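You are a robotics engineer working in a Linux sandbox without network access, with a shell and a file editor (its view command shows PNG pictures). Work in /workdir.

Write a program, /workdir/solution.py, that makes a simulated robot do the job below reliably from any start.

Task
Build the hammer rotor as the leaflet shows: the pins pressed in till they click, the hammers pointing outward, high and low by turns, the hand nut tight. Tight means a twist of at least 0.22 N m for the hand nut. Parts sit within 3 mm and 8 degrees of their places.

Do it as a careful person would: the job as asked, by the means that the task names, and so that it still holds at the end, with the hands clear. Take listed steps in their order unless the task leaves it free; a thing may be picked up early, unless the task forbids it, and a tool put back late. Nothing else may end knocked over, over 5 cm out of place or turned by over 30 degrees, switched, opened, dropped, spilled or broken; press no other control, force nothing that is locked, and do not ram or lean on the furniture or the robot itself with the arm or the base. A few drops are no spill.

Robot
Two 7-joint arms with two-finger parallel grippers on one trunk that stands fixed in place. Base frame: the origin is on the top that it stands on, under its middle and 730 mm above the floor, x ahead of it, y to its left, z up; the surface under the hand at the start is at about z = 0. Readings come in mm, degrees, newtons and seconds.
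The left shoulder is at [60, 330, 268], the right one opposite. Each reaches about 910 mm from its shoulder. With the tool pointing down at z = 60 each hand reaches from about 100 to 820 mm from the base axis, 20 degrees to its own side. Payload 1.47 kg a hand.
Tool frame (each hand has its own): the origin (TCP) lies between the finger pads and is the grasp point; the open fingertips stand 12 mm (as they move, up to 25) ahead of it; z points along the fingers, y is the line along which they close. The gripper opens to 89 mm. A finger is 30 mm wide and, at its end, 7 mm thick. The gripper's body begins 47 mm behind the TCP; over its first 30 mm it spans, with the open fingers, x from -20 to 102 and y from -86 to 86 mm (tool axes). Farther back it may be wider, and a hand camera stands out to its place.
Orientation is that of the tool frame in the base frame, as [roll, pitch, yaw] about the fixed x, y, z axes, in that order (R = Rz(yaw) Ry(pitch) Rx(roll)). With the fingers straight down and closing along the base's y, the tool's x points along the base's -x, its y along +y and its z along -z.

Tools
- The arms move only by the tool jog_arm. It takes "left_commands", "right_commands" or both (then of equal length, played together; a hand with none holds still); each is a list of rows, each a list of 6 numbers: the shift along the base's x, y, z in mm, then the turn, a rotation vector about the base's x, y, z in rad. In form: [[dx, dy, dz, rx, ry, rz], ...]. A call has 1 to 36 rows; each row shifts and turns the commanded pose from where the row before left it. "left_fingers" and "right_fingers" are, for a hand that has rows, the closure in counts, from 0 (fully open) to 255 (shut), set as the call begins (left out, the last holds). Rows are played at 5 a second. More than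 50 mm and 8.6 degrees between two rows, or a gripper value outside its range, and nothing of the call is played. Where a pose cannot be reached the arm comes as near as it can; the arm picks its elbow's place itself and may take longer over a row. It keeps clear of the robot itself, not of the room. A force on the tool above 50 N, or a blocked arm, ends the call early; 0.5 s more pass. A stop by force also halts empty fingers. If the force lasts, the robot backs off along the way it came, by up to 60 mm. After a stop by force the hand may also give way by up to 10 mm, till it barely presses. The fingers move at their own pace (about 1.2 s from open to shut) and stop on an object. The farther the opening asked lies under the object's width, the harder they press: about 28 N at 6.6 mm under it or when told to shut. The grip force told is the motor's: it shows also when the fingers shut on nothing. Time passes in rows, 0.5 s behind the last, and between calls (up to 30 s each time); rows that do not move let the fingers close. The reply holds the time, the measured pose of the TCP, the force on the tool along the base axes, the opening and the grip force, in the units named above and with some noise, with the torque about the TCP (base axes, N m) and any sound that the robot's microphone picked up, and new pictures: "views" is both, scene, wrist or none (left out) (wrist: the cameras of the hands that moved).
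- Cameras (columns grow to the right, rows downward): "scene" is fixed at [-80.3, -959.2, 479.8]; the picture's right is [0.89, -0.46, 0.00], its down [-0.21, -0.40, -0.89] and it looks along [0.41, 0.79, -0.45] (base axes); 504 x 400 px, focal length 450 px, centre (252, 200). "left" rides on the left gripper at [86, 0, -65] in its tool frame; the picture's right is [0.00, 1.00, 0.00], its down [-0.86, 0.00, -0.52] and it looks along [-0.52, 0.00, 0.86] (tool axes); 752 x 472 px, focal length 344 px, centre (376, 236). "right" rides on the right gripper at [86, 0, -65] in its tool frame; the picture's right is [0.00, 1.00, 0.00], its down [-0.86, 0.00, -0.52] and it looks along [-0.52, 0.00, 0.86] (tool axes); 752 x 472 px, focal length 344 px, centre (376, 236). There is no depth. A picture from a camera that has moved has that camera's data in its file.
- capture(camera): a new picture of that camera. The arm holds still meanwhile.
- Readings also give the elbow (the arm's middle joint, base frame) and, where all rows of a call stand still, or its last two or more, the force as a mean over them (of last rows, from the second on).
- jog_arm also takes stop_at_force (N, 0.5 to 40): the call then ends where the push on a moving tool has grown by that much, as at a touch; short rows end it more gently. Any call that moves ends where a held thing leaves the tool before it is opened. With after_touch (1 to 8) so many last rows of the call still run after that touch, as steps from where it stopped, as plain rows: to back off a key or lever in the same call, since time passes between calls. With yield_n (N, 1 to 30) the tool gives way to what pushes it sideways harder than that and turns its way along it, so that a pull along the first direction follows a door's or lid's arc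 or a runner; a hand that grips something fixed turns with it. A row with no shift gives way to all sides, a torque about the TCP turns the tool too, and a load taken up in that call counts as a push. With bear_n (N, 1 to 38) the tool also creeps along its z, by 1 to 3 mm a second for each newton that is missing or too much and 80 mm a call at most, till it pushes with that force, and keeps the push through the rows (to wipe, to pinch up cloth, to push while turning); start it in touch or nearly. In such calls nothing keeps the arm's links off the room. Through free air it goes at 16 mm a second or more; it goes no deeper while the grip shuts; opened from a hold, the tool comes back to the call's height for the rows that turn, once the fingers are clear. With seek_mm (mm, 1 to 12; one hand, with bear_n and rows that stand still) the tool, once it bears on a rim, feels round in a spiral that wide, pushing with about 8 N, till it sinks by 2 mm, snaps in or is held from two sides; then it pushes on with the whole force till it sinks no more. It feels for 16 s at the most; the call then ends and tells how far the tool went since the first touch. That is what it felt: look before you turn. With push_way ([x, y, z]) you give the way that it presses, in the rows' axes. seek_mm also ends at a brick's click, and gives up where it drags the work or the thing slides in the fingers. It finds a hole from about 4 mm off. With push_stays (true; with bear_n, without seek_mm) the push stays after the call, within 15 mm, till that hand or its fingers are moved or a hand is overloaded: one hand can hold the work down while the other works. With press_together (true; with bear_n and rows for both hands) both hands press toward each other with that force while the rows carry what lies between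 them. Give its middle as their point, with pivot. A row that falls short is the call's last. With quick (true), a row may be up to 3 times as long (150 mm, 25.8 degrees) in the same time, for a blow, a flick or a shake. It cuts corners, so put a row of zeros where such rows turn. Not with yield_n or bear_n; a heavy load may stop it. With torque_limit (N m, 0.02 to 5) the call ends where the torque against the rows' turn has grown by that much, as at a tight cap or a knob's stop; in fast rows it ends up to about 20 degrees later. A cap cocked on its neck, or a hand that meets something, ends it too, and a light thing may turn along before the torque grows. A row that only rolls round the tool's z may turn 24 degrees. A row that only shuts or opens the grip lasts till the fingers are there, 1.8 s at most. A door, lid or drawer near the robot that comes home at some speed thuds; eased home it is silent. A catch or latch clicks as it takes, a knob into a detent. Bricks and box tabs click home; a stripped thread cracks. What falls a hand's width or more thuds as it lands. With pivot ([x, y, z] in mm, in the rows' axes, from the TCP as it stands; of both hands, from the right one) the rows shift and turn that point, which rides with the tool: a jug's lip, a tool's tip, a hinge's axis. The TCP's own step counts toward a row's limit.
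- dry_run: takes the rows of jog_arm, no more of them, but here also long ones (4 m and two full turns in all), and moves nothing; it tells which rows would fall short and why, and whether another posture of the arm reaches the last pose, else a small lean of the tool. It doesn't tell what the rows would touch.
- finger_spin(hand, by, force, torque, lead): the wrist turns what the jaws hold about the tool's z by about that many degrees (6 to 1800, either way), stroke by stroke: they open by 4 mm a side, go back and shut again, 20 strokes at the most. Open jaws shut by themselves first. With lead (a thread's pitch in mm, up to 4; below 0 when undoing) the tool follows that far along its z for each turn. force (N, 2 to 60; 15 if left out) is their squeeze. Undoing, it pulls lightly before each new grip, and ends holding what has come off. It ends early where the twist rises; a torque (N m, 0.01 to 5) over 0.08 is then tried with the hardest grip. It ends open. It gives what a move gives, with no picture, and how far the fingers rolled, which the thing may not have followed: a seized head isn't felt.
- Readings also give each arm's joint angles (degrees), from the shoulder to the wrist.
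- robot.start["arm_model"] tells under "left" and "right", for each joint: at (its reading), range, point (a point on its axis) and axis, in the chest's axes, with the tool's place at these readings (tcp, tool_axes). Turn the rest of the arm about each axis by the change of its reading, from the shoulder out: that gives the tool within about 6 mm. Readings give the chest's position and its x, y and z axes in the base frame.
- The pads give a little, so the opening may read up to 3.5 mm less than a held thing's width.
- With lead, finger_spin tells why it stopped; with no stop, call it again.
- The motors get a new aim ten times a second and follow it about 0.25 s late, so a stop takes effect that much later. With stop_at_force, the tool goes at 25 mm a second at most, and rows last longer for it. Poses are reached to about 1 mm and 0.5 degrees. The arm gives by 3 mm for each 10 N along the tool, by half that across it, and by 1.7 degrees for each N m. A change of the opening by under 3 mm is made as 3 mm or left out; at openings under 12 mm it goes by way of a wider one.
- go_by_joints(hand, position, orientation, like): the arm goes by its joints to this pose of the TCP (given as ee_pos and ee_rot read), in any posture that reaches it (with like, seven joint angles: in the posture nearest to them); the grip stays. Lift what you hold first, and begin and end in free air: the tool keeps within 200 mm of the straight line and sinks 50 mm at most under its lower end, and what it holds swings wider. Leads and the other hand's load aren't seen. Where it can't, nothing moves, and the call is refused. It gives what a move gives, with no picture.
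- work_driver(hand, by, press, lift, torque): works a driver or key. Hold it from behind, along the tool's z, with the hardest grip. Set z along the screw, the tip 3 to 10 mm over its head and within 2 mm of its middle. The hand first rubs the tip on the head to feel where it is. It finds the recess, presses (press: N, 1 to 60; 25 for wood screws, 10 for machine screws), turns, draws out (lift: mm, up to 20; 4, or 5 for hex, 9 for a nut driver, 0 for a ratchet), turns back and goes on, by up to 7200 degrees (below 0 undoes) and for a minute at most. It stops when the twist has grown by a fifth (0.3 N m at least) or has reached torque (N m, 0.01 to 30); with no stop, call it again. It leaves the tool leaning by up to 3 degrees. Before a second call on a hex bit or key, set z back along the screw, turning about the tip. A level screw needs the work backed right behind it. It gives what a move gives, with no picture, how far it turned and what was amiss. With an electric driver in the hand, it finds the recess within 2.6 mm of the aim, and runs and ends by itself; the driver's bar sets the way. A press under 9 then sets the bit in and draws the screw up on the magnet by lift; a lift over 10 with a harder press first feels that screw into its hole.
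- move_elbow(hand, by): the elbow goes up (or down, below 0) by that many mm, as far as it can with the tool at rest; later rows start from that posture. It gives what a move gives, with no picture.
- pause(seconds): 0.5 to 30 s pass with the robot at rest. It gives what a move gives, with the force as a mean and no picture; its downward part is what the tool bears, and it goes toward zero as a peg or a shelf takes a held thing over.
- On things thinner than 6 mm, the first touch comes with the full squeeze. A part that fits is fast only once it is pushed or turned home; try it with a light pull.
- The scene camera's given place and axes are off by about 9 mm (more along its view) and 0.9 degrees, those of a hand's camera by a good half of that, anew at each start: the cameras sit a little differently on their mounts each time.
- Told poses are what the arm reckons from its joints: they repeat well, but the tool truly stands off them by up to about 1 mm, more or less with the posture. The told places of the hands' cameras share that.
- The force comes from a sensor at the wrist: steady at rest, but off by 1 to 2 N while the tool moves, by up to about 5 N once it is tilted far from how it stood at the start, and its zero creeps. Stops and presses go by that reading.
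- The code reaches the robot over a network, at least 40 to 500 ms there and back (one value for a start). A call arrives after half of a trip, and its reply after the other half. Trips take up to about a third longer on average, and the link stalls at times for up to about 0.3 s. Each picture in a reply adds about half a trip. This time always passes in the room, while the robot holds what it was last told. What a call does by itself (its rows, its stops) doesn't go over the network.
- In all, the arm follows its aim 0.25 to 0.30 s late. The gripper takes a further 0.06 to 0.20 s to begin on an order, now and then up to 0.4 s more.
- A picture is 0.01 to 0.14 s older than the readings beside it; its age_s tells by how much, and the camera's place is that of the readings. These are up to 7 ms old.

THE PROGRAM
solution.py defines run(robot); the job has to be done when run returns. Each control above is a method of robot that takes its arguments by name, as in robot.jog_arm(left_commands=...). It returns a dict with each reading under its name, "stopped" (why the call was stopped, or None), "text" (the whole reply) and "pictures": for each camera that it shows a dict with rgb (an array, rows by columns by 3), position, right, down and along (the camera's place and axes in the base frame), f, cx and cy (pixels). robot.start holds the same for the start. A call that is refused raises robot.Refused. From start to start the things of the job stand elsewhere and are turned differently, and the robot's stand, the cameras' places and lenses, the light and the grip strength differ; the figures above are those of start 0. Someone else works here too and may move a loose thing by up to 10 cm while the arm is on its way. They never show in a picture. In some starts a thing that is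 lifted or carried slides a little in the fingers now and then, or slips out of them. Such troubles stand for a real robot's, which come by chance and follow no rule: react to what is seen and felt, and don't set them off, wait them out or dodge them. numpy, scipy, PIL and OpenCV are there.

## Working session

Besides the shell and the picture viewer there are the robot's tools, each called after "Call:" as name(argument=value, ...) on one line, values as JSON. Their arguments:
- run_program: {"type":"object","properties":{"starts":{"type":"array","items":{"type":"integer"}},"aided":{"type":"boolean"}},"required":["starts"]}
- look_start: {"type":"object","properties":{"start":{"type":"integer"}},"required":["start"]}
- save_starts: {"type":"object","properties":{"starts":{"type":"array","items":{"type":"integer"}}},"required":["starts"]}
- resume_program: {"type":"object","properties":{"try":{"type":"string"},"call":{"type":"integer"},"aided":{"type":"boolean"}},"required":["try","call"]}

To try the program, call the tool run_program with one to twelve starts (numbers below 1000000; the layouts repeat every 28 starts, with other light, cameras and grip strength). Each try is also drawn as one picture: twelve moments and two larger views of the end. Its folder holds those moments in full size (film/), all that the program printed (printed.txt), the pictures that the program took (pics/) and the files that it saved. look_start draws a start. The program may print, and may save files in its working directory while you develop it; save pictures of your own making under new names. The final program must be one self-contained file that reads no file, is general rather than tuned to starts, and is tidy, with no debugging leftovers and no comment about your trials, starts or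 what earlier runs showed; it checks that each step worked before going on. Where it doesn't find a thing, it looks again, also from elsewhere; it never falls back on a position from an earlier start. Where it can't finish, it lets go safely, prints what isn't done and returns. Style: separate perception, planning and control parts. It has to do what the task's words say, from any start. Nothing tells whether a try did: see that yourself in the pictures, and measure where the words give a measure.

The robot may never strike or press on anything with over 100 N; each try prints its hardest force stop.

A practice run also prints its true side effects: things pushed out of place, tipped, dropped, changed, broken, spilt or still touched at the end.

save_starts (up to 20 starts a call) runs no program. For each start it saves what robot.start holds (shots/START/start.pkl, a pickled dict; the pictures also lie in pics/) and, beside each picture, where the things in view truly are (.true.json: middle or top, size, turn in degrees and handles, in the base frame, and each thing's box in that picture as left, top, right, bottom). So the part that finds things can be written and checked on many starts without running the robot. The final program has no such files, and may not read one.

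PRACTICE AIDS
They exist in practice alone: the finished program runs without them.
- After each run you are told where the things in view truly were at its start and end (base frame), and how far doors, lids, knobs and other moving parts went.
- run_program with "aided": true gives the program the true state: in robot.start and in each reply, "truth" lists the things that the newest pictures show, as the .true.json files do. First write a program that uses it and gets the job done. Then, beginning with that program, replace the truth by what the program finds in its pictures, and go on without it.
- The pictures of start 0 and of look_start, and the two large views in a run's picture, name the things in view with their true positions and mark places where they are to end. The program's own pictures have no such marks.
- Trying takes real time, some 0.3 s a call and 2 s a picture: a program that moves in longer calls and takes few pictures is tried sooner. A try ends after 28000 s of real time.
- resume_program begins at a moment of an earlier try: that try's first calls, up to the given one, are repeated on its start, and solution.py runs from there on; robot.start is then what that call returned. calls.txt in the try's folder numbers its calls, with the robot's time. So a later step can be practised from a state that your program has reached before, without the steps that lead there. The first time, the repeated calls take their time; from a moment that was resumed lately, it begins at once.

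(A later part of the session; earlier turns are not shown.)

Call:
run_program(starts=[280,281,282,283,284,285,286,287,288,289,290,291])

```text
start 280: the program ran to its end; ended at 1084 s after 556 calls; force stops 0; side effects: none; picture: runs/026_start280/film.png
truly, at the start (base frame, mm): rotor hub middle [386.0, -169.0, 53.0], turned -69.0 degrees; short spacer middle [290.0, 71.0, 13.0], turned -104.0 degrees; mill hammer middle [291.0, -388.0, 19.0], turned -3.0 degrees; long spacer middle [491.0, 158.0, 23.0], turned -106.0 degrees; long spacer middle [326.0, 252.0, 23.0], turned -116.0 degrees; mill hammer middle [289.0, -444.0, 19.0], turned -6.0 degrees; short spacer middle [110.0, 45.0, 5.0], turned 103.0 degrees; short spacer middle [248.0, 52.0, 13.0], turned -14.0 degrees; mill hammer middle [286.0, -500.0, 19.0], turned -5.0 degrees; long spacer middle [512.0, 58.0, 23.0], turned 108.0 degrees; long spacer middle [410.0, 260.0, 23.0], turned -112.0 degrees; mill hammer middle [283.0, -556.0, 19.0], turned -1.0 degrees; short spacer middle [227.0, 206.0, 13.0], turned 123.0 degrees; rotor disc middle [441.0, -402.0, 20.0], turned -110.0 degrees; rotor washer middle [393.0, -548.0, 17.0], turned -93.0 degrees; hammer pin middle [456.0, 238.0, 43.0], turned -92.0 degrees
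truly, at the end (base frame, mm): rotor hub middle [386.0, -169.0, 53.0], turned -69.0 degrees; short spacer middle [372.0, -130.0, 23.0], turned -75.0 degrees; mill hammer middle [365.0, -113.0, 32.0], turned -69.0 degrees; long spacer middle [347.0, -183.0, 33.0], turned 117.0 degrees; long spacer middle [371.0, -129.0, 51.0], turned -77.0 degrees; mill hammer middle [408.0, -224.0, 32.0], turned -66.0 degrees; mill hammer middle [442.0, -148.0, 52.0], turned 19.0 degrees; long spacer middle [401.0, -208.0, 52.0], turned 155.0 degrees; mill hammer middle [330.0, -191.0, 52.0], turned 21.0 degrees; rotor disc middle [386.0, -168.0, 79.0], turned -69.0 degrees; rotor washer middle [386.0, -170.0, 93.0], turned -103.0 degrees; hammer pin middle [371.0, -130.0, 41.0], turned -42.0 degrees; hand nut middle [494.0, -531.0, 16.0], turned -102.0 degrees; hammer board middle [377.0, -477.0, 8.0], turned -93.0 degrees
upper spacer 2: the fingers closed to 0 mm instead of 20 mm
upper spacer 4: the left arm did not arrive: stopped in row 13 (left hand): the held thing left the tool; the commanded pose is now the measured one
washer: it does not go onto its seat
washer: there is no room to set the washer down
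washer: there is no room to set the washer down
washer: there is no room to set the washer down
washer: there is no room to set the washer down
washer: there is no room to set the washer down
washer: there is no room to set the washer down
washer: there is no room to set the washer down
Gave up at: washer ['washer is not on the rotor', 'hand nut is not on the rotor', 'the hand nut is not tight']

start 281: the program ran to its end; ended at 1324 s after 624 calls; force stops 0; side effects: none; picture: runs/026_start281/film.png
truly, at the start (base frame, mm): rotor hub middle [364.0, -111.0, 53.0], turned 111.0 degrees; short spacer middle [288.0, 176.0, 13.0], turned -45.0 degrees; mill hammer middle [239.0, -272.0, 19.0], turned 3.0 degrees; long spacer middle [394.0, 297.0, 23.0], turned 137.0 degrees; long spacer middle [416.0, 141.0, 23.0], turned 174.0 degrees; mill hammer middle [242.0, -328.0, 19.0], turned 0.0 degrees; short spacer middle [292.0, 376.0, 10.0], turned -146.0 degrees; short spacer middle [184.0, 151.0, 5.0], turned 163.0 degrees; mill hammer middle [244.0, -384.0, 19.0], turned 1.0 degrees; long spacer middle [488.0, 190.0, 23.0], turned -143.0 degrees; long spacer middle [508.0, 245.0, 23.0], turned 145.0 degrees; mill hammer middle [247.0, -440.0, 19.0], turned 4.0 degrees; short spacer middle [203.0, 338.0, 10.0], turned -86.0 degrees; rotor disc middle [366.0, -269.0, 20.0], turned 111.0 degrees; rotor washer middle [356.0, -421.0, 17.0], turned -87.0 degrees; hammer pin middle [450.0, 334.0, 43.0], turned -90.0 degrees
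truly, at the end (base frame, mm): rotor hub middle [364.0, -111.0, 53.0], turned 111.0 degrees; short spacer middle [350.0, -72.0, 23.0], turned -59.0 degrees; mill hammer middle [343.0, -55.0, 32.0], turned 110.0 degrees; long spacer middle [379.0, -150.0, 51.0], turned 77.0 degrees; long spacer middle [404.0, -96.0, 33.0], turned 170.0 degrees; mill hammer middle [386.0, -166.0, 32.0], turned -69.0 degrees; short spacer middle [404.0, -96.0, 61.0], turned -113.0 degrees; short spacer middle [379.0, -150.0, 23.0], turned 53.0 degrees; mill hammer middle [420.0, -90.0, 52.0], turned 20.0 degrees; long spacer middle [325.0, -125.0, 33.0], turned 70.0 degrees; long spacer middle [349.0, -71.0, 51.0], turned -133.0 degrees; mill hammer middle [308.0, -132.0, 52.0], turned 21.0 degrees; rotor disc middle [365.0, -111.0, 79.0], turned 111.0 degrees; rotor washer middle [364.0, -112.0, 93.0], turned -39.0 degrees; hammer pin middle [379.0, -150.0, 41.0], turned -166.0 degrees; hammer pin middle [349.0, -72.0, 41.0], turned -13.0 degrees
lower spacer 4: the hand cannot bring it to its seat
upper spacer 1: the fingers closed to 0 mm instead of 20 mm
The hand nut withstood 0.33 N m.
built

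start 282: the program ran to its end; ended at 1414 s after 710 calls; force stops 0; side effects: none; picture: runs/026_start282/film.png
truly, at the start (base frame, mm): rotor hub middle [406.0, -124.0, 53.0], turned 84.0 degrees; mill hammer middle [274.0, -333.0, 19.0], turned 4.0 degrees; long spacer middle [388.0, 284.0, 23.0], turned -176.0 degrees; long spacer middle [543.0, 289.0, 10.0], turned 90.0 degrees; mill hammer middle [278.0, -388.0, 19.0], turned 1.0 degrees; short spacer middle [237.0, 280.0, 13.0], turned -170.0 degrees; short spacer middle [217.0, 153.0, 13.0], turned -117.0 degrees; mill hammer middle [282.0, -444.0, 19.0], turned 2.0 degrees; long spacer middle [365.0, 338.0, 10.0], turned 12.0 degrees; long spacer middle [489.0, 218.0, 23.0], turned -27.0 degrees; mill hammer middle [286.0, -500.0, 19.0], turned 6.0 degrees; short spacer middle [296.0, 301.0, 13.0], turned -160.0 degrees; rotor disc middle [394.0, -293.0, 20.0], turned 135.0 degrees; rotor washer middle [394.0, -479.0, 17.0], turned -86.0 degrees; hammer pin middle [450.0, 284.0, 43.0], turned -90.0 degrees; hammer pin middle [450.0, 228.0, 43.0], turned -90.0 degrees
truly, at the end (base frame, mm): rotor hub middle [406.0, -124.0, 53.0], turned 84.0 degrees; short spacer middle [402.0, -166.0, 61.0], turned 50.0 degrees; mill hammer middle [347.0, -119.0, 32.0], turned -4.0 degrees; long spacer middle [402.0, -166.0, 33.0], turned 107.0 degrees; long spacer middle [365.0, -120.0, 51.0], turned 122.0 degrees; mill hammer middle [466.0, -131.0, 32.0], turned 173.0 degrees; short spacer middle [448.0, -129.0, 23.0], turned 113.0 degrees; short spacer middle [365.0, -120.0, 23.0], turned -21.0 degrees; mill hammer middle [413.0, -65.0, 52.0], turned 85.0 degrees; long spacer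 middle [449.0, -129.0, 51.0], turned 142.0 degrees; long spacer middle [411.0, -83.0, 33.0], turned 53.0 degrees; mill hammer middle [400.0, -184.0, 52.0], turned 83.0 degrees; short spacer middle [412.0, -83.0, 61.0], turned -79.0 degrees; rotor disc middle [407.0, -125.0, 79.0], turned 174.0 degrees; rotor washer middle [406.0, -125.0, 93.0], turned -17.0 degrees; hammer pin middle [448.0, -129.0, 41.0], turned -99.0 degrees
pin 2: it does not go onto its seat
upper spacer 4: the left arm did not arrive: stopped in row 10 (left hand): the held thing left the tool; the commanded pose is now the measured one
upper spacer 3: the left arm did not arrive: stopped in row 9 (left hand): the held thing left the tool; the commanded pose is now the measured one
washer: it does not go onto its seat
washer: there is no room to set the washer down
washer: there is no room to set the washer down
washer: there is no room to set the washer down
washer: there is no room to set the washer down
washer: there is no room to set the washer down
washer: there is no room to set the washer down
washer: there is no room to set the washer down
Gave up at: washer ['washer is not on the rotor', 'hand nut is not on the rotor', 'the hand nut is not tight']

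start 283: the program ran to its end; ended at 822 s after 426 calls; force stops 0; side effects: none; picture: runs/026_start283/film.png
truly, at the start (base frame, mm): rotor hub middle [359.0, -87.0, 53.0], turned 43.0 degrees; short spacer middle [284.0, 201.0, 13.0], turned 23.0 degrees; mill hammer middle [223.0, -273.0, 19.0], turned 4.0 degrees; long spacer middle [531.0, 168.0, 10.0], turned -96.0 degrees; long spacer middle [416.0, 168.0, 23.0], turned -40.0 degrees; mill hammer middle [227.0, -329.0, 19.0], turned 2.0 degrees; short spacer middle [237.0, 194.0, 13.0], turned -171.0 degrees; mill hammer middle [231.0, -385.0, 19.0], turned 3.0 degrees; long spacer middle [514.0, 343.0, 23.0], turned -16.0 degrees; long spacer middle [533.0, 273.0, 10.0], turned -98.0 degrees; mill hammer middle [236.0, -440.0, 19.0], turned 6.0 degrees; short spacer middle [250.0, 136.0, 13.0], turned -122.0 degrees; rotor disc middle [345.0, -314.0, 20.0], turned -169.0 degrees; rotor washer middle [344.0, -418.0, 17.0], turned -86.0 degrees; hammer pin middle [450.0, 334.0, 43.0], turned -90.0 degrees; hammer pin middle [450.0, 278.0, 43.0], turned -90.0 degrees
truly, at the end (base frame, mm): rotor hub middle [359.0, -87.0, 53.0], turned 43.0 degrees; short spacer middle [387.0, -117.0, 23.0], turned -14.0 degrees; mill hammer middle [319.0, -42.0, 32.0], turned 132.0 degrees; long spacer middle [331.0, -56.0, 52.0], turned 37.0 degrees; mill hammer middle [400.0, -130.0, 32.0], turned -44.0 degrees; short spacer middle [390.0, -58.0, 61.0], turned -86.0 degrees; short spacer middle [328.0, -115.0, 61.0], turned -80.0 degrees; mill hammer middle [404.0, -46.0, 52.0], turned 43.0 degrees; long spacer middle [328.0, -116.0, 33.0], turned -137.0 degrees; long spacer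 middle [388.0, -117.0, 51.0], turned -161.0 degrees; mill hammer middle [315.0, -128.0, 52.0], turned -136.0 degrees; short spacer middle [331.0, -56.0, 23.0], turned -135.0 degrees; rotor disc middle [359.0, -86.0, 79.0], turned -138.0 degrees; rotor washer middle [359.0, -86.0, 93.0], turned -40.0 degrees; hammer pin middle [387.0, -117.0, 41.0], turned -149.0 degrees; hammer pin middle [328.0, -115.0, 41.0], turned 157.0 degrees
washer: it does not go onto its seat
washer: there is no room to set the washer down
washer: there is no room to set the washer down
washer: there is no room to set the washer down
washer: there is no room to set the washer down
washer: there is no room to set the washer down
washer: there is no room to set the washer down
washer: there is no room to set the washer down
Gave up at: washer ['washer is not on the rotor', 'hand nut is not on the rotor', 'the hand nut is not tight']

start 284: the program ran to its end; ended at 1336 s after 730 calls; force stops 0; side effects: none; picture: runs/026_start284/film.png
truly, at the start (base frame, mm): rotor hub middle [437.0, -86.0, 53.0], turned -84.0 degrees; short spacer middle [275.0, 87.0, 13.0], turned 156.0 degrees; mill hammer middle [257.0, -341.0, 19.0], turned 12.0 degrees; long spacer middle [328.0, 290.0, 23.0], turned 33.0 degrees; long spacer middle [489.0, 190.0, 23.0], turned 171.0 degrees; mill hammer middle [268.0, -396.0, 19.0], turned 9.0 degrees; short spacer middle [233.0, 200.0, 13.0], turned 45.0 degrees; short spacer middle [122.0, 86.0, 5.0], turned -24.0 degrees; mill hammer middle [279.0, -450.0, 19.0], turned 10.0 degrees; long spacer middle [402.0, 310.0, 23.0], turned -83.0 degrees; long spacer middle [546.0, 115.0, 10.0], turned 82.0 degrees; mill hammer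 middle [291.0, -505.0, 19.0], turned 14.0 degrees; short spacer middle [252.0, 142.0, 13.0], turned -169.0 degrees; rotor disc middle [390.0, -278.0, 20.0], turned -99.0 degrees; rotor washer middle [395.0, -469.0, 17.0], turned -78.0 degrees; hammer pin middle [450.0, 284.0, 43.0], turned -90.0 degrees
truly, at the end (base frame, mm): rotor hub middle [437.0, -86.0, 53.0], turned -85.0 degrees; mill hammer middle [432.0, -26.0, 32.0], turned 97.0 degrees; long spacer middle [396.0, -89.0, 33.0], turned -108.0 degrees; long spacer middle [479.0, -82.0, 33.0], turned 156.0 degrees; mill hammer middle [443.0, -145.0, 32.0], turned 96.0 degrees; mill hammer middle [497.0, -80.0, 52.0], turned 4.0 degrees; long spacer middle [434.0, -44.0, 51.0], turned -13.0 degrees; long spacer middle [441.0, -127.0, 52.0], turned -65.0 degrees; mill hammer middle [377.0, -91.0, 52.0], turned 7.0 degrees; rotor disc middle [437.0, -85.0, 79.0], turned -84.0 degrees; rotor washer middle [437.0, -86.0, 93.0], turned -19.0 degrees; hammer pin middle [395.0, -89.0, 41.0], turned 122.0 degrees; hammer pin middle [433.0, -44.0, 41.0], turned 2.0 degrees; hammer pin middle [479.0, -82.0, 41.0], turned -115.0 degrees; hand nut middle [437.0, -86.0, 103.0], turned 164.0 degrees; hammer board middle [362.0, -405.0, 8.0], turned -78.0 degrees
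pin 3: the left arm did not arrive: stopped in row 17 (left hand): the held thing left the tool; the commanded pose is now the measured one
pin 4: the hand cannot bring it to its seat
The hand nut withstood 0.44 N m.
built

start 285: the program ran to its end; ended at 777 s after 395 calls; force stops 0; side effects: none; picture: runs/026_start285/film.png
truly, at the start (base frame, mm): rotor hub middle [336.0, -295.0, 53.0], turned -178.0 degrees; short spacer middle [269.0, 179.0, 9.0], turned 23.0 degrees; mill hammer middle [225.0, -495.0, 19.0], turned 10.0 degrees; long spacer middle [504.0, -11.0, 23.0], turned -73.0 degrees; long spacer middle [416.0, 154.0, 23.0], turned -137.0 degrees; mill hammer middle [235.0, -550.0, 19.0], turned 7.0 degrees; short spacer middle [210.0, 87.0, 10.0], turned 113.0 degrees; short spacer middle [178.0, -64.0, 5.0], turned -57.0 degrees; mill hammer middle [245.0, -605.0, 19.0], turned 8.0 degrees; long spacer middle [504.0, 73.0, 23.0], turned -134.0 degrees; long spacer middle [339.0, -95.0, 10.0], turned -5.0 degrees; mill hammer middle [254.0, -661.0, 19.0], turned 12.0 degrees; short spacer middle [225.0, 154.0, 13.0], turned 64.0 degrees; rotor disc middle [344.0, -452.0, 20.0], turned -109.0 degrees; rotor washer middle [360.0, -628.0, 17.0], turned -80.0 degrees; hammer pin middle [450.0, 134.0, 43.0], turned -90.0 degrees
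truly, at the end (base frame, mm): rotor hub middle [334.0, -296.0, 53.0], turned -176.0 degrees; mill hammer middle [331.0, -236.0, 32.0], turned -86.0 degrees; long spacer middle [377.0, -294.0, 33.0], turned -104.0 degrees; long spacer middle [332.0, -254.0, 52.0], turned -29.0 degrees; mill hammer middle [338.0, -356.0, 32.0], turned -87.0 degrees; mill hammer middle [394.0, -294.0, 52.0], turned -1.0 degrees; long spacer middle [292.0, -299.0, 33.0], turned -162.0 degrees; long spacer middle [337.0, -338.0, 51.0], turned 155.0 degrees; mill hammer middle [274.0, -300.0, 52.0], turned 4.0 degrees; rotor disc middle [334.0, -296.0, 79.0], turned -86.0 degrees; rotor washer middle [335.0, -296.0, 93.0], turned -6.0 degrees; hammer pin middle [337.0, -338.0, 41.0], turned 152.0 degrees; hammer pin middle [292.0, -299.0, 41.0], turned 4.0 degrees; hammer pin middle [332.0, -254.0, 42.0], turned -60.0 degrees; hammer pin middle [376.0, -293.0, 41.0], turned -108.0 degrees; hand nut middle [434.0, -641.0, 16.0], turned -113.0 degrees
washer: it does not go onto its seat
washer: there is no room to set the washer down
washer: there is no room to set the washer down
washer: there is no room to set the washer down
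washer: there is no room to set the washer down
washer: there is no room to set the washer down
washer: there is no room to set the washer down
washer: there is no room to set the washer down
Gave up at: washer ['washer is not on the rotor', 'hand nut is not on the rotor', 'the hand nut is not tight']

start 286: the program ran to its end; ended at 919 s after 407 calls; force stops 0; side effects: none; picture: runs/026_start286/film.png
truly, at the start (base frame, mm): rotor hub middle [396.0, 207.0, 53.0], turned -27.0 degrees; short spacer middle [258.0, 496.0, 13.0], turned 31.0 degrees; mill hammer middle [268.0, -63.0, 19.0], turned -8.0 degrees; long spacer middle [351.0, 383.0, 23.0], turned -31.0 degrees; long spacer middle [367.0, 539.0, 23.0], turned 76.0 degrees; mill hammer middle [260.0, -118.0, 19.0], turned -10.0 degrees; short spacer middle [166.0, 388.0, 5.0], turned 101.0 degrees; short spacer middle [248.0, 542.0, 13.0], turned -32.0 degrees; mill hammer middle [253.0, -174.0, 19.0], turned -9.0 degrees; long spacer middle [517.0, 580.0, 15.0], turned 88.0 degrees; long spacer middle [537.0, 384.0, 10.0], turned -94.0 degrees; short spacer middle [300.0, 354.0, 13.0], turned 147.0 degrees; rotor disc middle [423.0, -44.0, 20.0], turned -58.0 degrees; rotor washer middle [356.0, -230.0, 17.0], turned -98.0 degrees; hammer pin middle [450.0, 534.0, 43.0], turned -90.0 degrees; hammer pin middle [450.0, 478.0, 43.0], turned -90.0 degrees
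truly, at the end (base frame, mm): rotor hub middle [396.0, 207.0, 53.0], turned -27.0 degrees; short spacer middle [433.0, 188.0, 23.0], turned -44.0 degrees; mill hammer middle [342.0, 233.0, 32.0], turned -26.0 degrees; long spacer middle [415.0, 244.0, 33.0], turned 9.0 degrees; long spacer middle [377.0, 169.0, 33.0], turned -64.0 degrees; mill hammer middle [448.0, 179.0, 32.0], turned -30.0 degrees; short spacer middle [377.0, 169.0, 61.0], turned -40.0 degrees; mill hammer middle [423.0, 261.0, 52.0], turned 64.0 degrees; long spacer middle [358.0, 226.0, 52.0], turned 176.0 degrees; long spacer middle [433.0, 188.0, 51.0], turned 23.0 degrees; mill hammer middle [369.0, 153.0, 52.0], turned 64.0 degrees; rotor disc middle [396.0, 206.0, 79.0], turned -26.0 degrees; rotor washer middle [396.0, 206.0, 93.0], turned -43.0 degrees; hammer pin middle [433.0, 188.0, 41.0], turned -138.0 degrees; hammer pin middle [377.0, 169.0, 41.0], turned 153.0 degrees; hammer pin middle [415.0, 244.0, 41.0], turned -63.0 degrees
washer: it does not go onto its seat
washer: there is no room to set the washer down
washer: there is no room to set the washer down
washer: there is no room to set the washer down
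washer: there is no room to set the washer down
washer: there is no room to set the washer down
washer: there is no room to set the washer down
washer: there is no room to set the washer down
Gave up at: washer ['washer is not on the rotor', 'hand nut is not on the rotor', 'the hand nut is not tight']

start 287: the program ran to its end; ended at 1120 s after 602 calls; force stops 1, the hardest at 50 N; side effects: none; picture: runs/026_start287/film.png
truly, at the start (base frame, mm): rotor hub middle [301.0, -103.0, 53.0], turned -30.0 degrees; mill hammer middle [221.0, -294.0, 19.0], turned 7.0 degrees; long spacer middle [483.0, 337.0, 10.0], turned -91.0 degrees; long spacer middle [348.0, 252.0, 23.0], turned 88.0 degrees; mill hammer middle [228.0, -350.0, 19.0], turned 4.0 degrees; short spacer middle [245.0, 286.0, 13.0], turned 115.0 degrees; mill hammer middle [234.0, -405.0, 19.0], turned 5.0 degrees; long spacer middle [266.0, 158.0, 23.0], turned -168.0 degrees; long spacer middle [365.0, 301.0, 23.0], turned 87.0 degrees; mill hammer middle [241.0, -461.0, 19.0], turned 9.0 degrees; short spacer middle [131.0, 166.0, 5.0], turned 91.0 degrees; rotor disc middle [401.0, -320.0, 20.0], turned -32.0 degrees; rotor washer middle [348.0, -434.0, 17.0], turned -83.0 degrees; hammer pin middle [400.0, 334.0, 43.0], turned -90.0 degrees; hammer pin middle [400.0, 278.0, 43.0], turned -90.0 degrees; hammer pin middle [400.0, 222.0, 43.0], turned -90.0 degrees
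truly, at the end (base frame, mm): rotor hub middle [301.0, -103.0, 53.0], turned -30.0 degrees; short spacer middle [337.0, -124.0, 23.0], turned 31.0 degrees; mill hammer middle [249.0, -73.0, 32.0], turned 149.0 degrees; long spacer middle [337.0, -124.0, 51.0], turned 125.0 degrees; long spacer middle [280.0, -140.0, 33.0], turned -34.0 degrees; mill hammer middle [353.0, -133.0, 32.0], turned -30.0 degrees; short spacer middle [264.0, -82.0, 23.0], turned 171.0 degrees; short spacer middle [280.0, -141.0, 61.0], turned -89.0 degrees; mill hammer middle [331.0, -51.0, 52.0], turned 60.0 degrees; long spacer middle [322.0, -67.0, 33.0], turned 175.0 degrees; long spacer middle [264.0, -83.0, 52.0], turned -98.0 degrees; mill hammer middle [271.0, -156.0, 52.0], turned 61.0 degrees; short spacer middle [321.0, -67.0, 61.0], turned -153.0 degrees; rotor disc middle [301.0, -104.0, 79.0], turned -29.0 degrees; rotor washer middle [301.0, -103.0, 93.0], turned -22.0 degrees; hammer pin middle [337.0, -124.0, 42.0], turned -150.0 degrees
hammer 3: the right arm did not arrive: stopped in row 1 (right hand): the held thing left the tool; the commanded pose is now the measured one
upper spacer 1: the hand cannot bring it to its seat
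washer: it does not go onto its seat
washer: there is no room to set the washer down
washer: there is no room to set the washer down
washer: there is no room to set the washer down
washer: there is no room to set the washer down
washer: there is no room to set the washer down
washer: there is no room to set the washer down
washer: there is no room to set the washer down
Gave up at: washer ['washer is not on the rotor', 'hand nut is not on the rotor', 'the hand nut is not tight']

start 288: the program ran to its end; ended at 1939 s after 892 calls; force stops 0; side effects: none; picture: runs/026_start288/film.png
truly, at the start (base frame, mm): rotor hub middle [374.0, -124.0, 53.0], turned -58.0 degrees; short spacer middle [226.0, 125.0, 13.0], turned -92.0 degrees; mill hammer middle [280.0, -379.0, 19.0], turned 4.0 degrees; long spacer middle [500.0, 234.0, 23.0], turned 20.0 degrees; long spacer middle [517.0, 297.0, 10.0], turned -9.0 degrees; mill hammer middle [284.0, -434.0, 19.0], turned 2.0 degrees; short spacer middle [206.0, 85.0, 9.0], turned -80.0 degrees; mill hammer middle [288.0, -490.0, 19.0], turned 3.0 degrees; long spacer middle [400.0, 146.0, 23.0], turned 97.0 degrees; long spacer middle [513.0, 194.0, 23.0], turned -72.0 degrees; mill hammer middle [293.0, -546.0, 19.0], turned 6.0 degrees; short spacer middle [110.0, 20.0, 5.0], turned 132.0 degrees; rotor disc middle [390.0, -345.0, 20.0], turned -68.0 degrees; rotor washer middle [401.0, -524.0, 17.0], turned -86.0 degrees; hammer pin middle [450.0, 234.0, 43.0], turned -90.0 degrees; hammer pin middle [450.0, 178.0, 43.0], turned -90.0 degrees
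truly, at the end (base frame, mm): rotor hub middle [373.0, -123.0, 53.0], turned -58.0 degrees; short spacer middle [226.0, 125.0, 13.0], turned -92.0 degrees; mill hammer middle [200.0, -51.0, 4.0], turned 75.0 degrees; long spacer middle [500.0, 234.0, 23.0], turned 20.0 degrees; long spacer middle [517.0, 297.0, 10.0], turned -9.0 degrees; mill hammer middle [500.0, -250.0, 4.0], turned 30.0 degrees; short spacer middle [301.0, 266.0, 13.0], turned -143.0 degrees; short spacer middle [206.0, 85.0, 9.0], turned -80.0 degrees; mill hammer middle [361.0, -650.0, 4.0], turned 30.0 degrees; long spacer middle [400.0, 146.0, 23.0], turned 97.0 degrees; long spacer middle [513.0, 194.0, 23.0], turned -72.0 degrees; mill hammer middle [241.0, -671.0, 4.0], turned 15.0 degrees; short spacer middle [110.0, 20.0, 5.0], turned 132.0 degrees; rotor disc middle [390.0, -345.0, 20.0], turned -68.0 degrees; rotor washer middle [401.0, -524.0, 17.0], turned -86.0 degrees; hammer pin middle [337.0, -146.0, 41.0], turned 158.0 degrees
pin 3: it is not to be seen on its seat
pin 4: a pin had to be pushed into the open
pin 4: a pin had to be pushed into the open
pin 4: a pin had to be pushed into the open
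pin 4: a pin had to be pushed into the open
pin 4: a pin had to be pushed into the open
pin 4: a pin had to be pushed into the open
pin 4: a pin had to be pushed into the open
pin 4: a pin had to be pushed into the open
Gave up at: pin 4 ['pin 4 is not on the rotor', 'lower spacer 2 is not on the rotor', 'lower spacer 4 is not on the rotor', 'lower spacer 1 is not on the rotor', 'lower spacer 3 is not on the rotor', 'hammer 2 is not on the rotor', 'hammer 4 is not on the rotor', 'hammer 1 is not on the rotor', 'hammer 3 is not on the rotor', 'upper spacer 2 is not on the rotor', 'upper spacer 4 is not on the rotor', 'upper spacer 1 is not on the rotor', 'upper spacer 3 is not on the rotor', 'rotor disc is not on the rotor', 'washer is not on the rotor', 'hand nut is not on the rotor', 'the hand nut is not tight']

start 289: the program ran to its end; ended at 1186 s after 601 calls; force stops 0; side effects: none; picture: runs/026_start289/film.png
truly, at the start (base frame, mm): rotor hub middle [351.0, -129.0, 53.0], turned -114.0 degrees; short spacer middle [218.0, 146.0, 13.0], turned -72.0 degrees; mill hammer middle [260.0, -359.0, 19.0], turned -2.0 degrees; long spacer middle [320.0, 227.0, 23.0], turned 119.0 degrees; long spacer middle [514.0, 166.0, 23.0], turned 161.0 degrees; mill hammer middle [258.0, -415.0, 19.0], turned -5.0 degrees; short spacer middle [282.0, 20.0, 5.0], turned 1.0 degrees; short spacer middle [252.0, 211.0, 13.0], turned 88.0 degrees; mill hammer middle [256.0, -471.0, 19.0], turned -4.0 degrees; long spacer middle [447.0, 8.0, 10.0], turned 0.0 degrees; long spacer middle [512.0, 240.0, 23.0], turned -91.0 degrees; mill hammer middle [253.0, -526.0, 19.0], turned 0.0 degrees; short spacer middle [217.0, 20.0, 9.0], turned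 -158.0 degrees; rotor disc middle [412.0, -353.0, 20.0], turned 62.0 degrees; rotor washer middle [364.0, -517.0, 17.0], turned -92.0 degrees; hammer pin middle [450.0, 234.0, 43.0], turned -90.0 degrees
truly, at the end (base frame, mm): rotor hub middle [349.0, -127.0, 53.0], turned -117.0 degrees; short spacer middle [312.0, -108.0, 23.0], turned -12.0 degrees; mill hammer middle [296.0, -100.0, 32.0], turned 154.0 degrees; long spacer middle [330.0, -164.0, 33.0], turned 50.0 degrees; long spacer middle [369.0, -89.0, 33.0], turned -137.0 degrees; mill hammer middle [402.0, -154.0, 32.0], turned 149.0 degrees; short spacer middle [331.0, -164.0, 61.0], turned -127.0 degrees; short spacer middle [387.0, -145.0, 23.0], turned 4.0 degrees; mill hammer middle [378.0, -73.0, 52.0], turned 61.0 degrees; long spacer middle [387.0, -146.0, 51.0], turned 130.0 degrees; long spacer middle [312.0, -107.0, 52.0], turned 99.0 degrees; mill hammer middle [322.0, -180.0, 52.0], turned 60.0 degrees; short spacer middle [369.0, -89.0, 61.0], turned -23.0 degrees; rotor disc middle [350.0, -126.0, 79.0], turned 62.0 degrees; rotor washer middle [350.0, -126.0, 93.0], turned -51.0 degrees; hammer pin middle [387.0, -146.0, 41.0], turned -47.0 degrees
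pin 4: the left arm did not arrive: stopped in row 12 (left hand): the held thing left the tool; the commanded pose is now the measured one
upper spacer 4: the right arm did not arrive: stopped in row 9 (right hand): the held thing left the tool; the commanded pose is now the measured one
washer: it does not go onto its seat
washer: there is no room to set the washer down
washer: there is no room to set the washer down
washer: there is no room to set the washer down
washer: there is no room to set the washer down
washer: there is no room to set the washer down
washer: there is no room to set the washer down
washer: there is no room to set the washer down
Gave up at: washer ['washer is not on the rotor', 'hand nut is not on the rotor', 'the hand nut is not tight']

start 290: the program ran to its end; ended at 1094 s after 625 calls; force stops 0; side effects: none; picture: runs/026_start290/film.png
truly, at the start (base frame, mm): rotor hub middle [378.0, -123.0, 53.0], turned -67.0 degrees; short spacer middle [217.0, 185.0, 13.0], turned 19.0 degrees; mill hammer middle [219.0, -397.0, 19.0], turned 10.0 degrees; long spacer middle [330.0, 231.0, 23.0], turned -120.0 degrees; long spacer middle [495.0, 74.0, 23.0], turned -11.0 degrees; mill hammer middle [229.0, -452.0, 19.0], turned 7.0 degrees; short spacer middle [291.0, 47.0, 13.0], turned 37.0 degrees; short spacer middle [209.0, 68.0, 10.0], turned 130.0 degrees; mill hammer middle [239.0, -507.0, 19.0], turned 9.0 degrees; long spacer middle [412.0, 247.0, 23.0], turned -164.0 degrees; long spacer middle [407.0, 185.0, 23.0], turned 67.0 degrees; mill hammer middle [249.0, -563.0, 19.0], turned 12.0 degrees; short spacer middle [277.0, 228.0, 13.0], turned 16.0 degrees; rotor disc middle [340.0, -399.0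, 20.0], turned 111.0 degrees; rotor washer middle [355.0, -529.0, 17.0], turned -80.0 degrees; hammer pin middle [450.0, 234.0, 43.0], turned -90.0 degrees
truly, at the end (base frame, mm): rotor hub middle [378.0, -123.0, 53.0], turned -67.0 degrees; short spacer middle [395.0, -161.0, 23.0], turned 129.0 degrees; mill hammer middle [355.0, -68.0, 32.0], turned 114.0 degrees; long spacer middle [362.0, -84.0, 51.0], turned -26.0 degrees; mill hammer middle [403.0, -177.0, 32.0], turned -64.0 degrees; short spacer middle [362.0, -85.0, 23.0], turned 76.0 degrees; short spacer middle [340.0, -140.0, 61.0], turned 35.0 degrees; mill hammer middle [434.0, -98.0, 52.0], turned 26.0 degrees; long spacer middle [396.0, -162.0, 51.0], turned 157.0 degrees; long spacer middle [340.0, -140.0, 33.0], turned -52.0 degrees; mill hammer middle [323.0, -147.0, 52.0], turned 24.0 degrees; short spacer middle [417.0, -105.0, 61.0], turned 68.0 degrees; rotor disc middle [379.0, -123.0, 79.0], turned 114.0 degrees; rotor washer middle [378.0, -123.0, 93.0], turned -20.0 degrees; hammer pin middle [395.0, -162.0, 41.0], turned -131.0 degrees; hammer pin middle [362.0, -84.0, 41.0], turned 27.0 degrees
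pin 2: the pin did not come up in the fingers
lower spacer 4: the right arm did not arrive: stopped in row 5 (right hand): the held thing left the tool; the commanded pose is now the measured one
lower spacer 4: the hand cannot bring it to its seat
washer: it does not lie in the fingers as it did
washer: there is no room to set the washer down
washer: there is no room to set the washer down
washer: there is no room to set the washer down
washer: there is no room to set the washer down
washer: there is no room to set the washer down
washer: there is no room to set the washer down
washer: there is no room to set the washer down
Gave up at: washer ['washer is not on the rotor', 'hand nut is not on the rotor', 'the hand nut is not tight']

start 291: the program ran to its end; ended at 1727 s after 806 calls; force stops 0; side effects: none; picture: runs/026_start291/film.png
truly, at the start (base frame, mm): rotor hub middle [340.0, -94.0, 53.0], turned -13.0 degrees; short spacer middle [69.0, 81.0, 5.0], turned -77.0 degrees; mill hammer middle [256.0, -384.0, 19.0], turned 8.0 degrees; long spacer middle [320.0, 241.0, 23.0], turned 143.0 degrees; long spacer middle [402.0, 281.0, 10.0], turned 175.0 degrees; mill hammer middle [265.0, -439.0, 19.0], turned 6.0 degrees; short spacer middle [233.0, 115.0, 13.0], turned 33.0 degrees; short spacer middle [289.0, 156.0, 13.0], turned 82.0 degrees; mill hammer middle [273.0, -495.0, 19.0], turned 7.0 degrees; long spacer middle [519.0, 27.0, 23.0], turned 70.0 degrees; long spacer middle [482.0, 209.0, 23.0], turned 102.0 degrees; mill hammer middle [281.0, -550.0, 19.0], turned 10.0 degrees; short spacer middle [184.0, 89.0, 5.0], turned -161.0 degrees; rotor disc middle [385.0, -343.0, 20.0], turned -52.0 degrees; rotor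 washer middle [388.0, -520.0, 17.0], turned -82.0 degrees; hammer pin middle [450.0, 220.0, 43.0], turned -86.0 degrees
truly, at the end (base frame, mm): rotor hub middle [399.0, -157.0, 53.0], turned -12.0 degrees; short spacer middle [391.0, -198.0, 61.0], turned 118.0 degrees; mill hammer middle [341.0, -144.0, 32.0], turned 168.0 degrees; long spacer middle [359.0, -148.0, 52.0], turned -128.0 degrees; long spacer middle [441.0, -166.0, 51.0], turned 140.0 degrees; mill hammer middle [458.0, -170.0, 32.0], turned -12.0 degrees; short spacer middle [359.0, -148.0, 23.0], turned 112.0 degrees; short spacer middle [409.0, -116.0, 61.0], turned 106.0 degrees; mill hammer middle [413.0, -98.0, 52.0], turned 78.0 degrees; long spacer middle [408.0, -116.0, 33.0], turned 73.0 degrees; long spacer middle [391.0, -198.0, 33.0], turned 52.0 degrees; mill hammer middle [387.0, -216.0, 52.0], turned 77.0 degrees; short spacer middle [440.0, -166.0, 23.0], turned 119.0 degrees; rotor disc middle [400.0, -157.0, 79.0], turned -12.0 degrees; rotor washer middle [400.0, -157.0, 93.0], turned -17.0 degrees; hammer pin middle [441.0, -166.0, 41.0], turned -108.0 degrees
pin 1: the pin did not come up in the fingers
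pin 2: it does not go onto its seat
pin 2: it does not go onto its seat
upper spacer 4: the right arm did not arrive: stopped in row 10 (right hand): the held thing left the tool; the commanded pose is now the measured one
washer: it does not go onto its seat
washer: there is no room to set the washer down
washer: there is no room to set the washer down
washer: there is no room to set the washer down
washer: there is no room to set the washer down
washer: there is no room to set the washer down
washer: there is no room to set the washer down
washer: there is no room to set the washer down
Gave up at: washer ['washer is not on the rotor', 'hand nut is not on the rotor', 'the hand nut is not tight']
```

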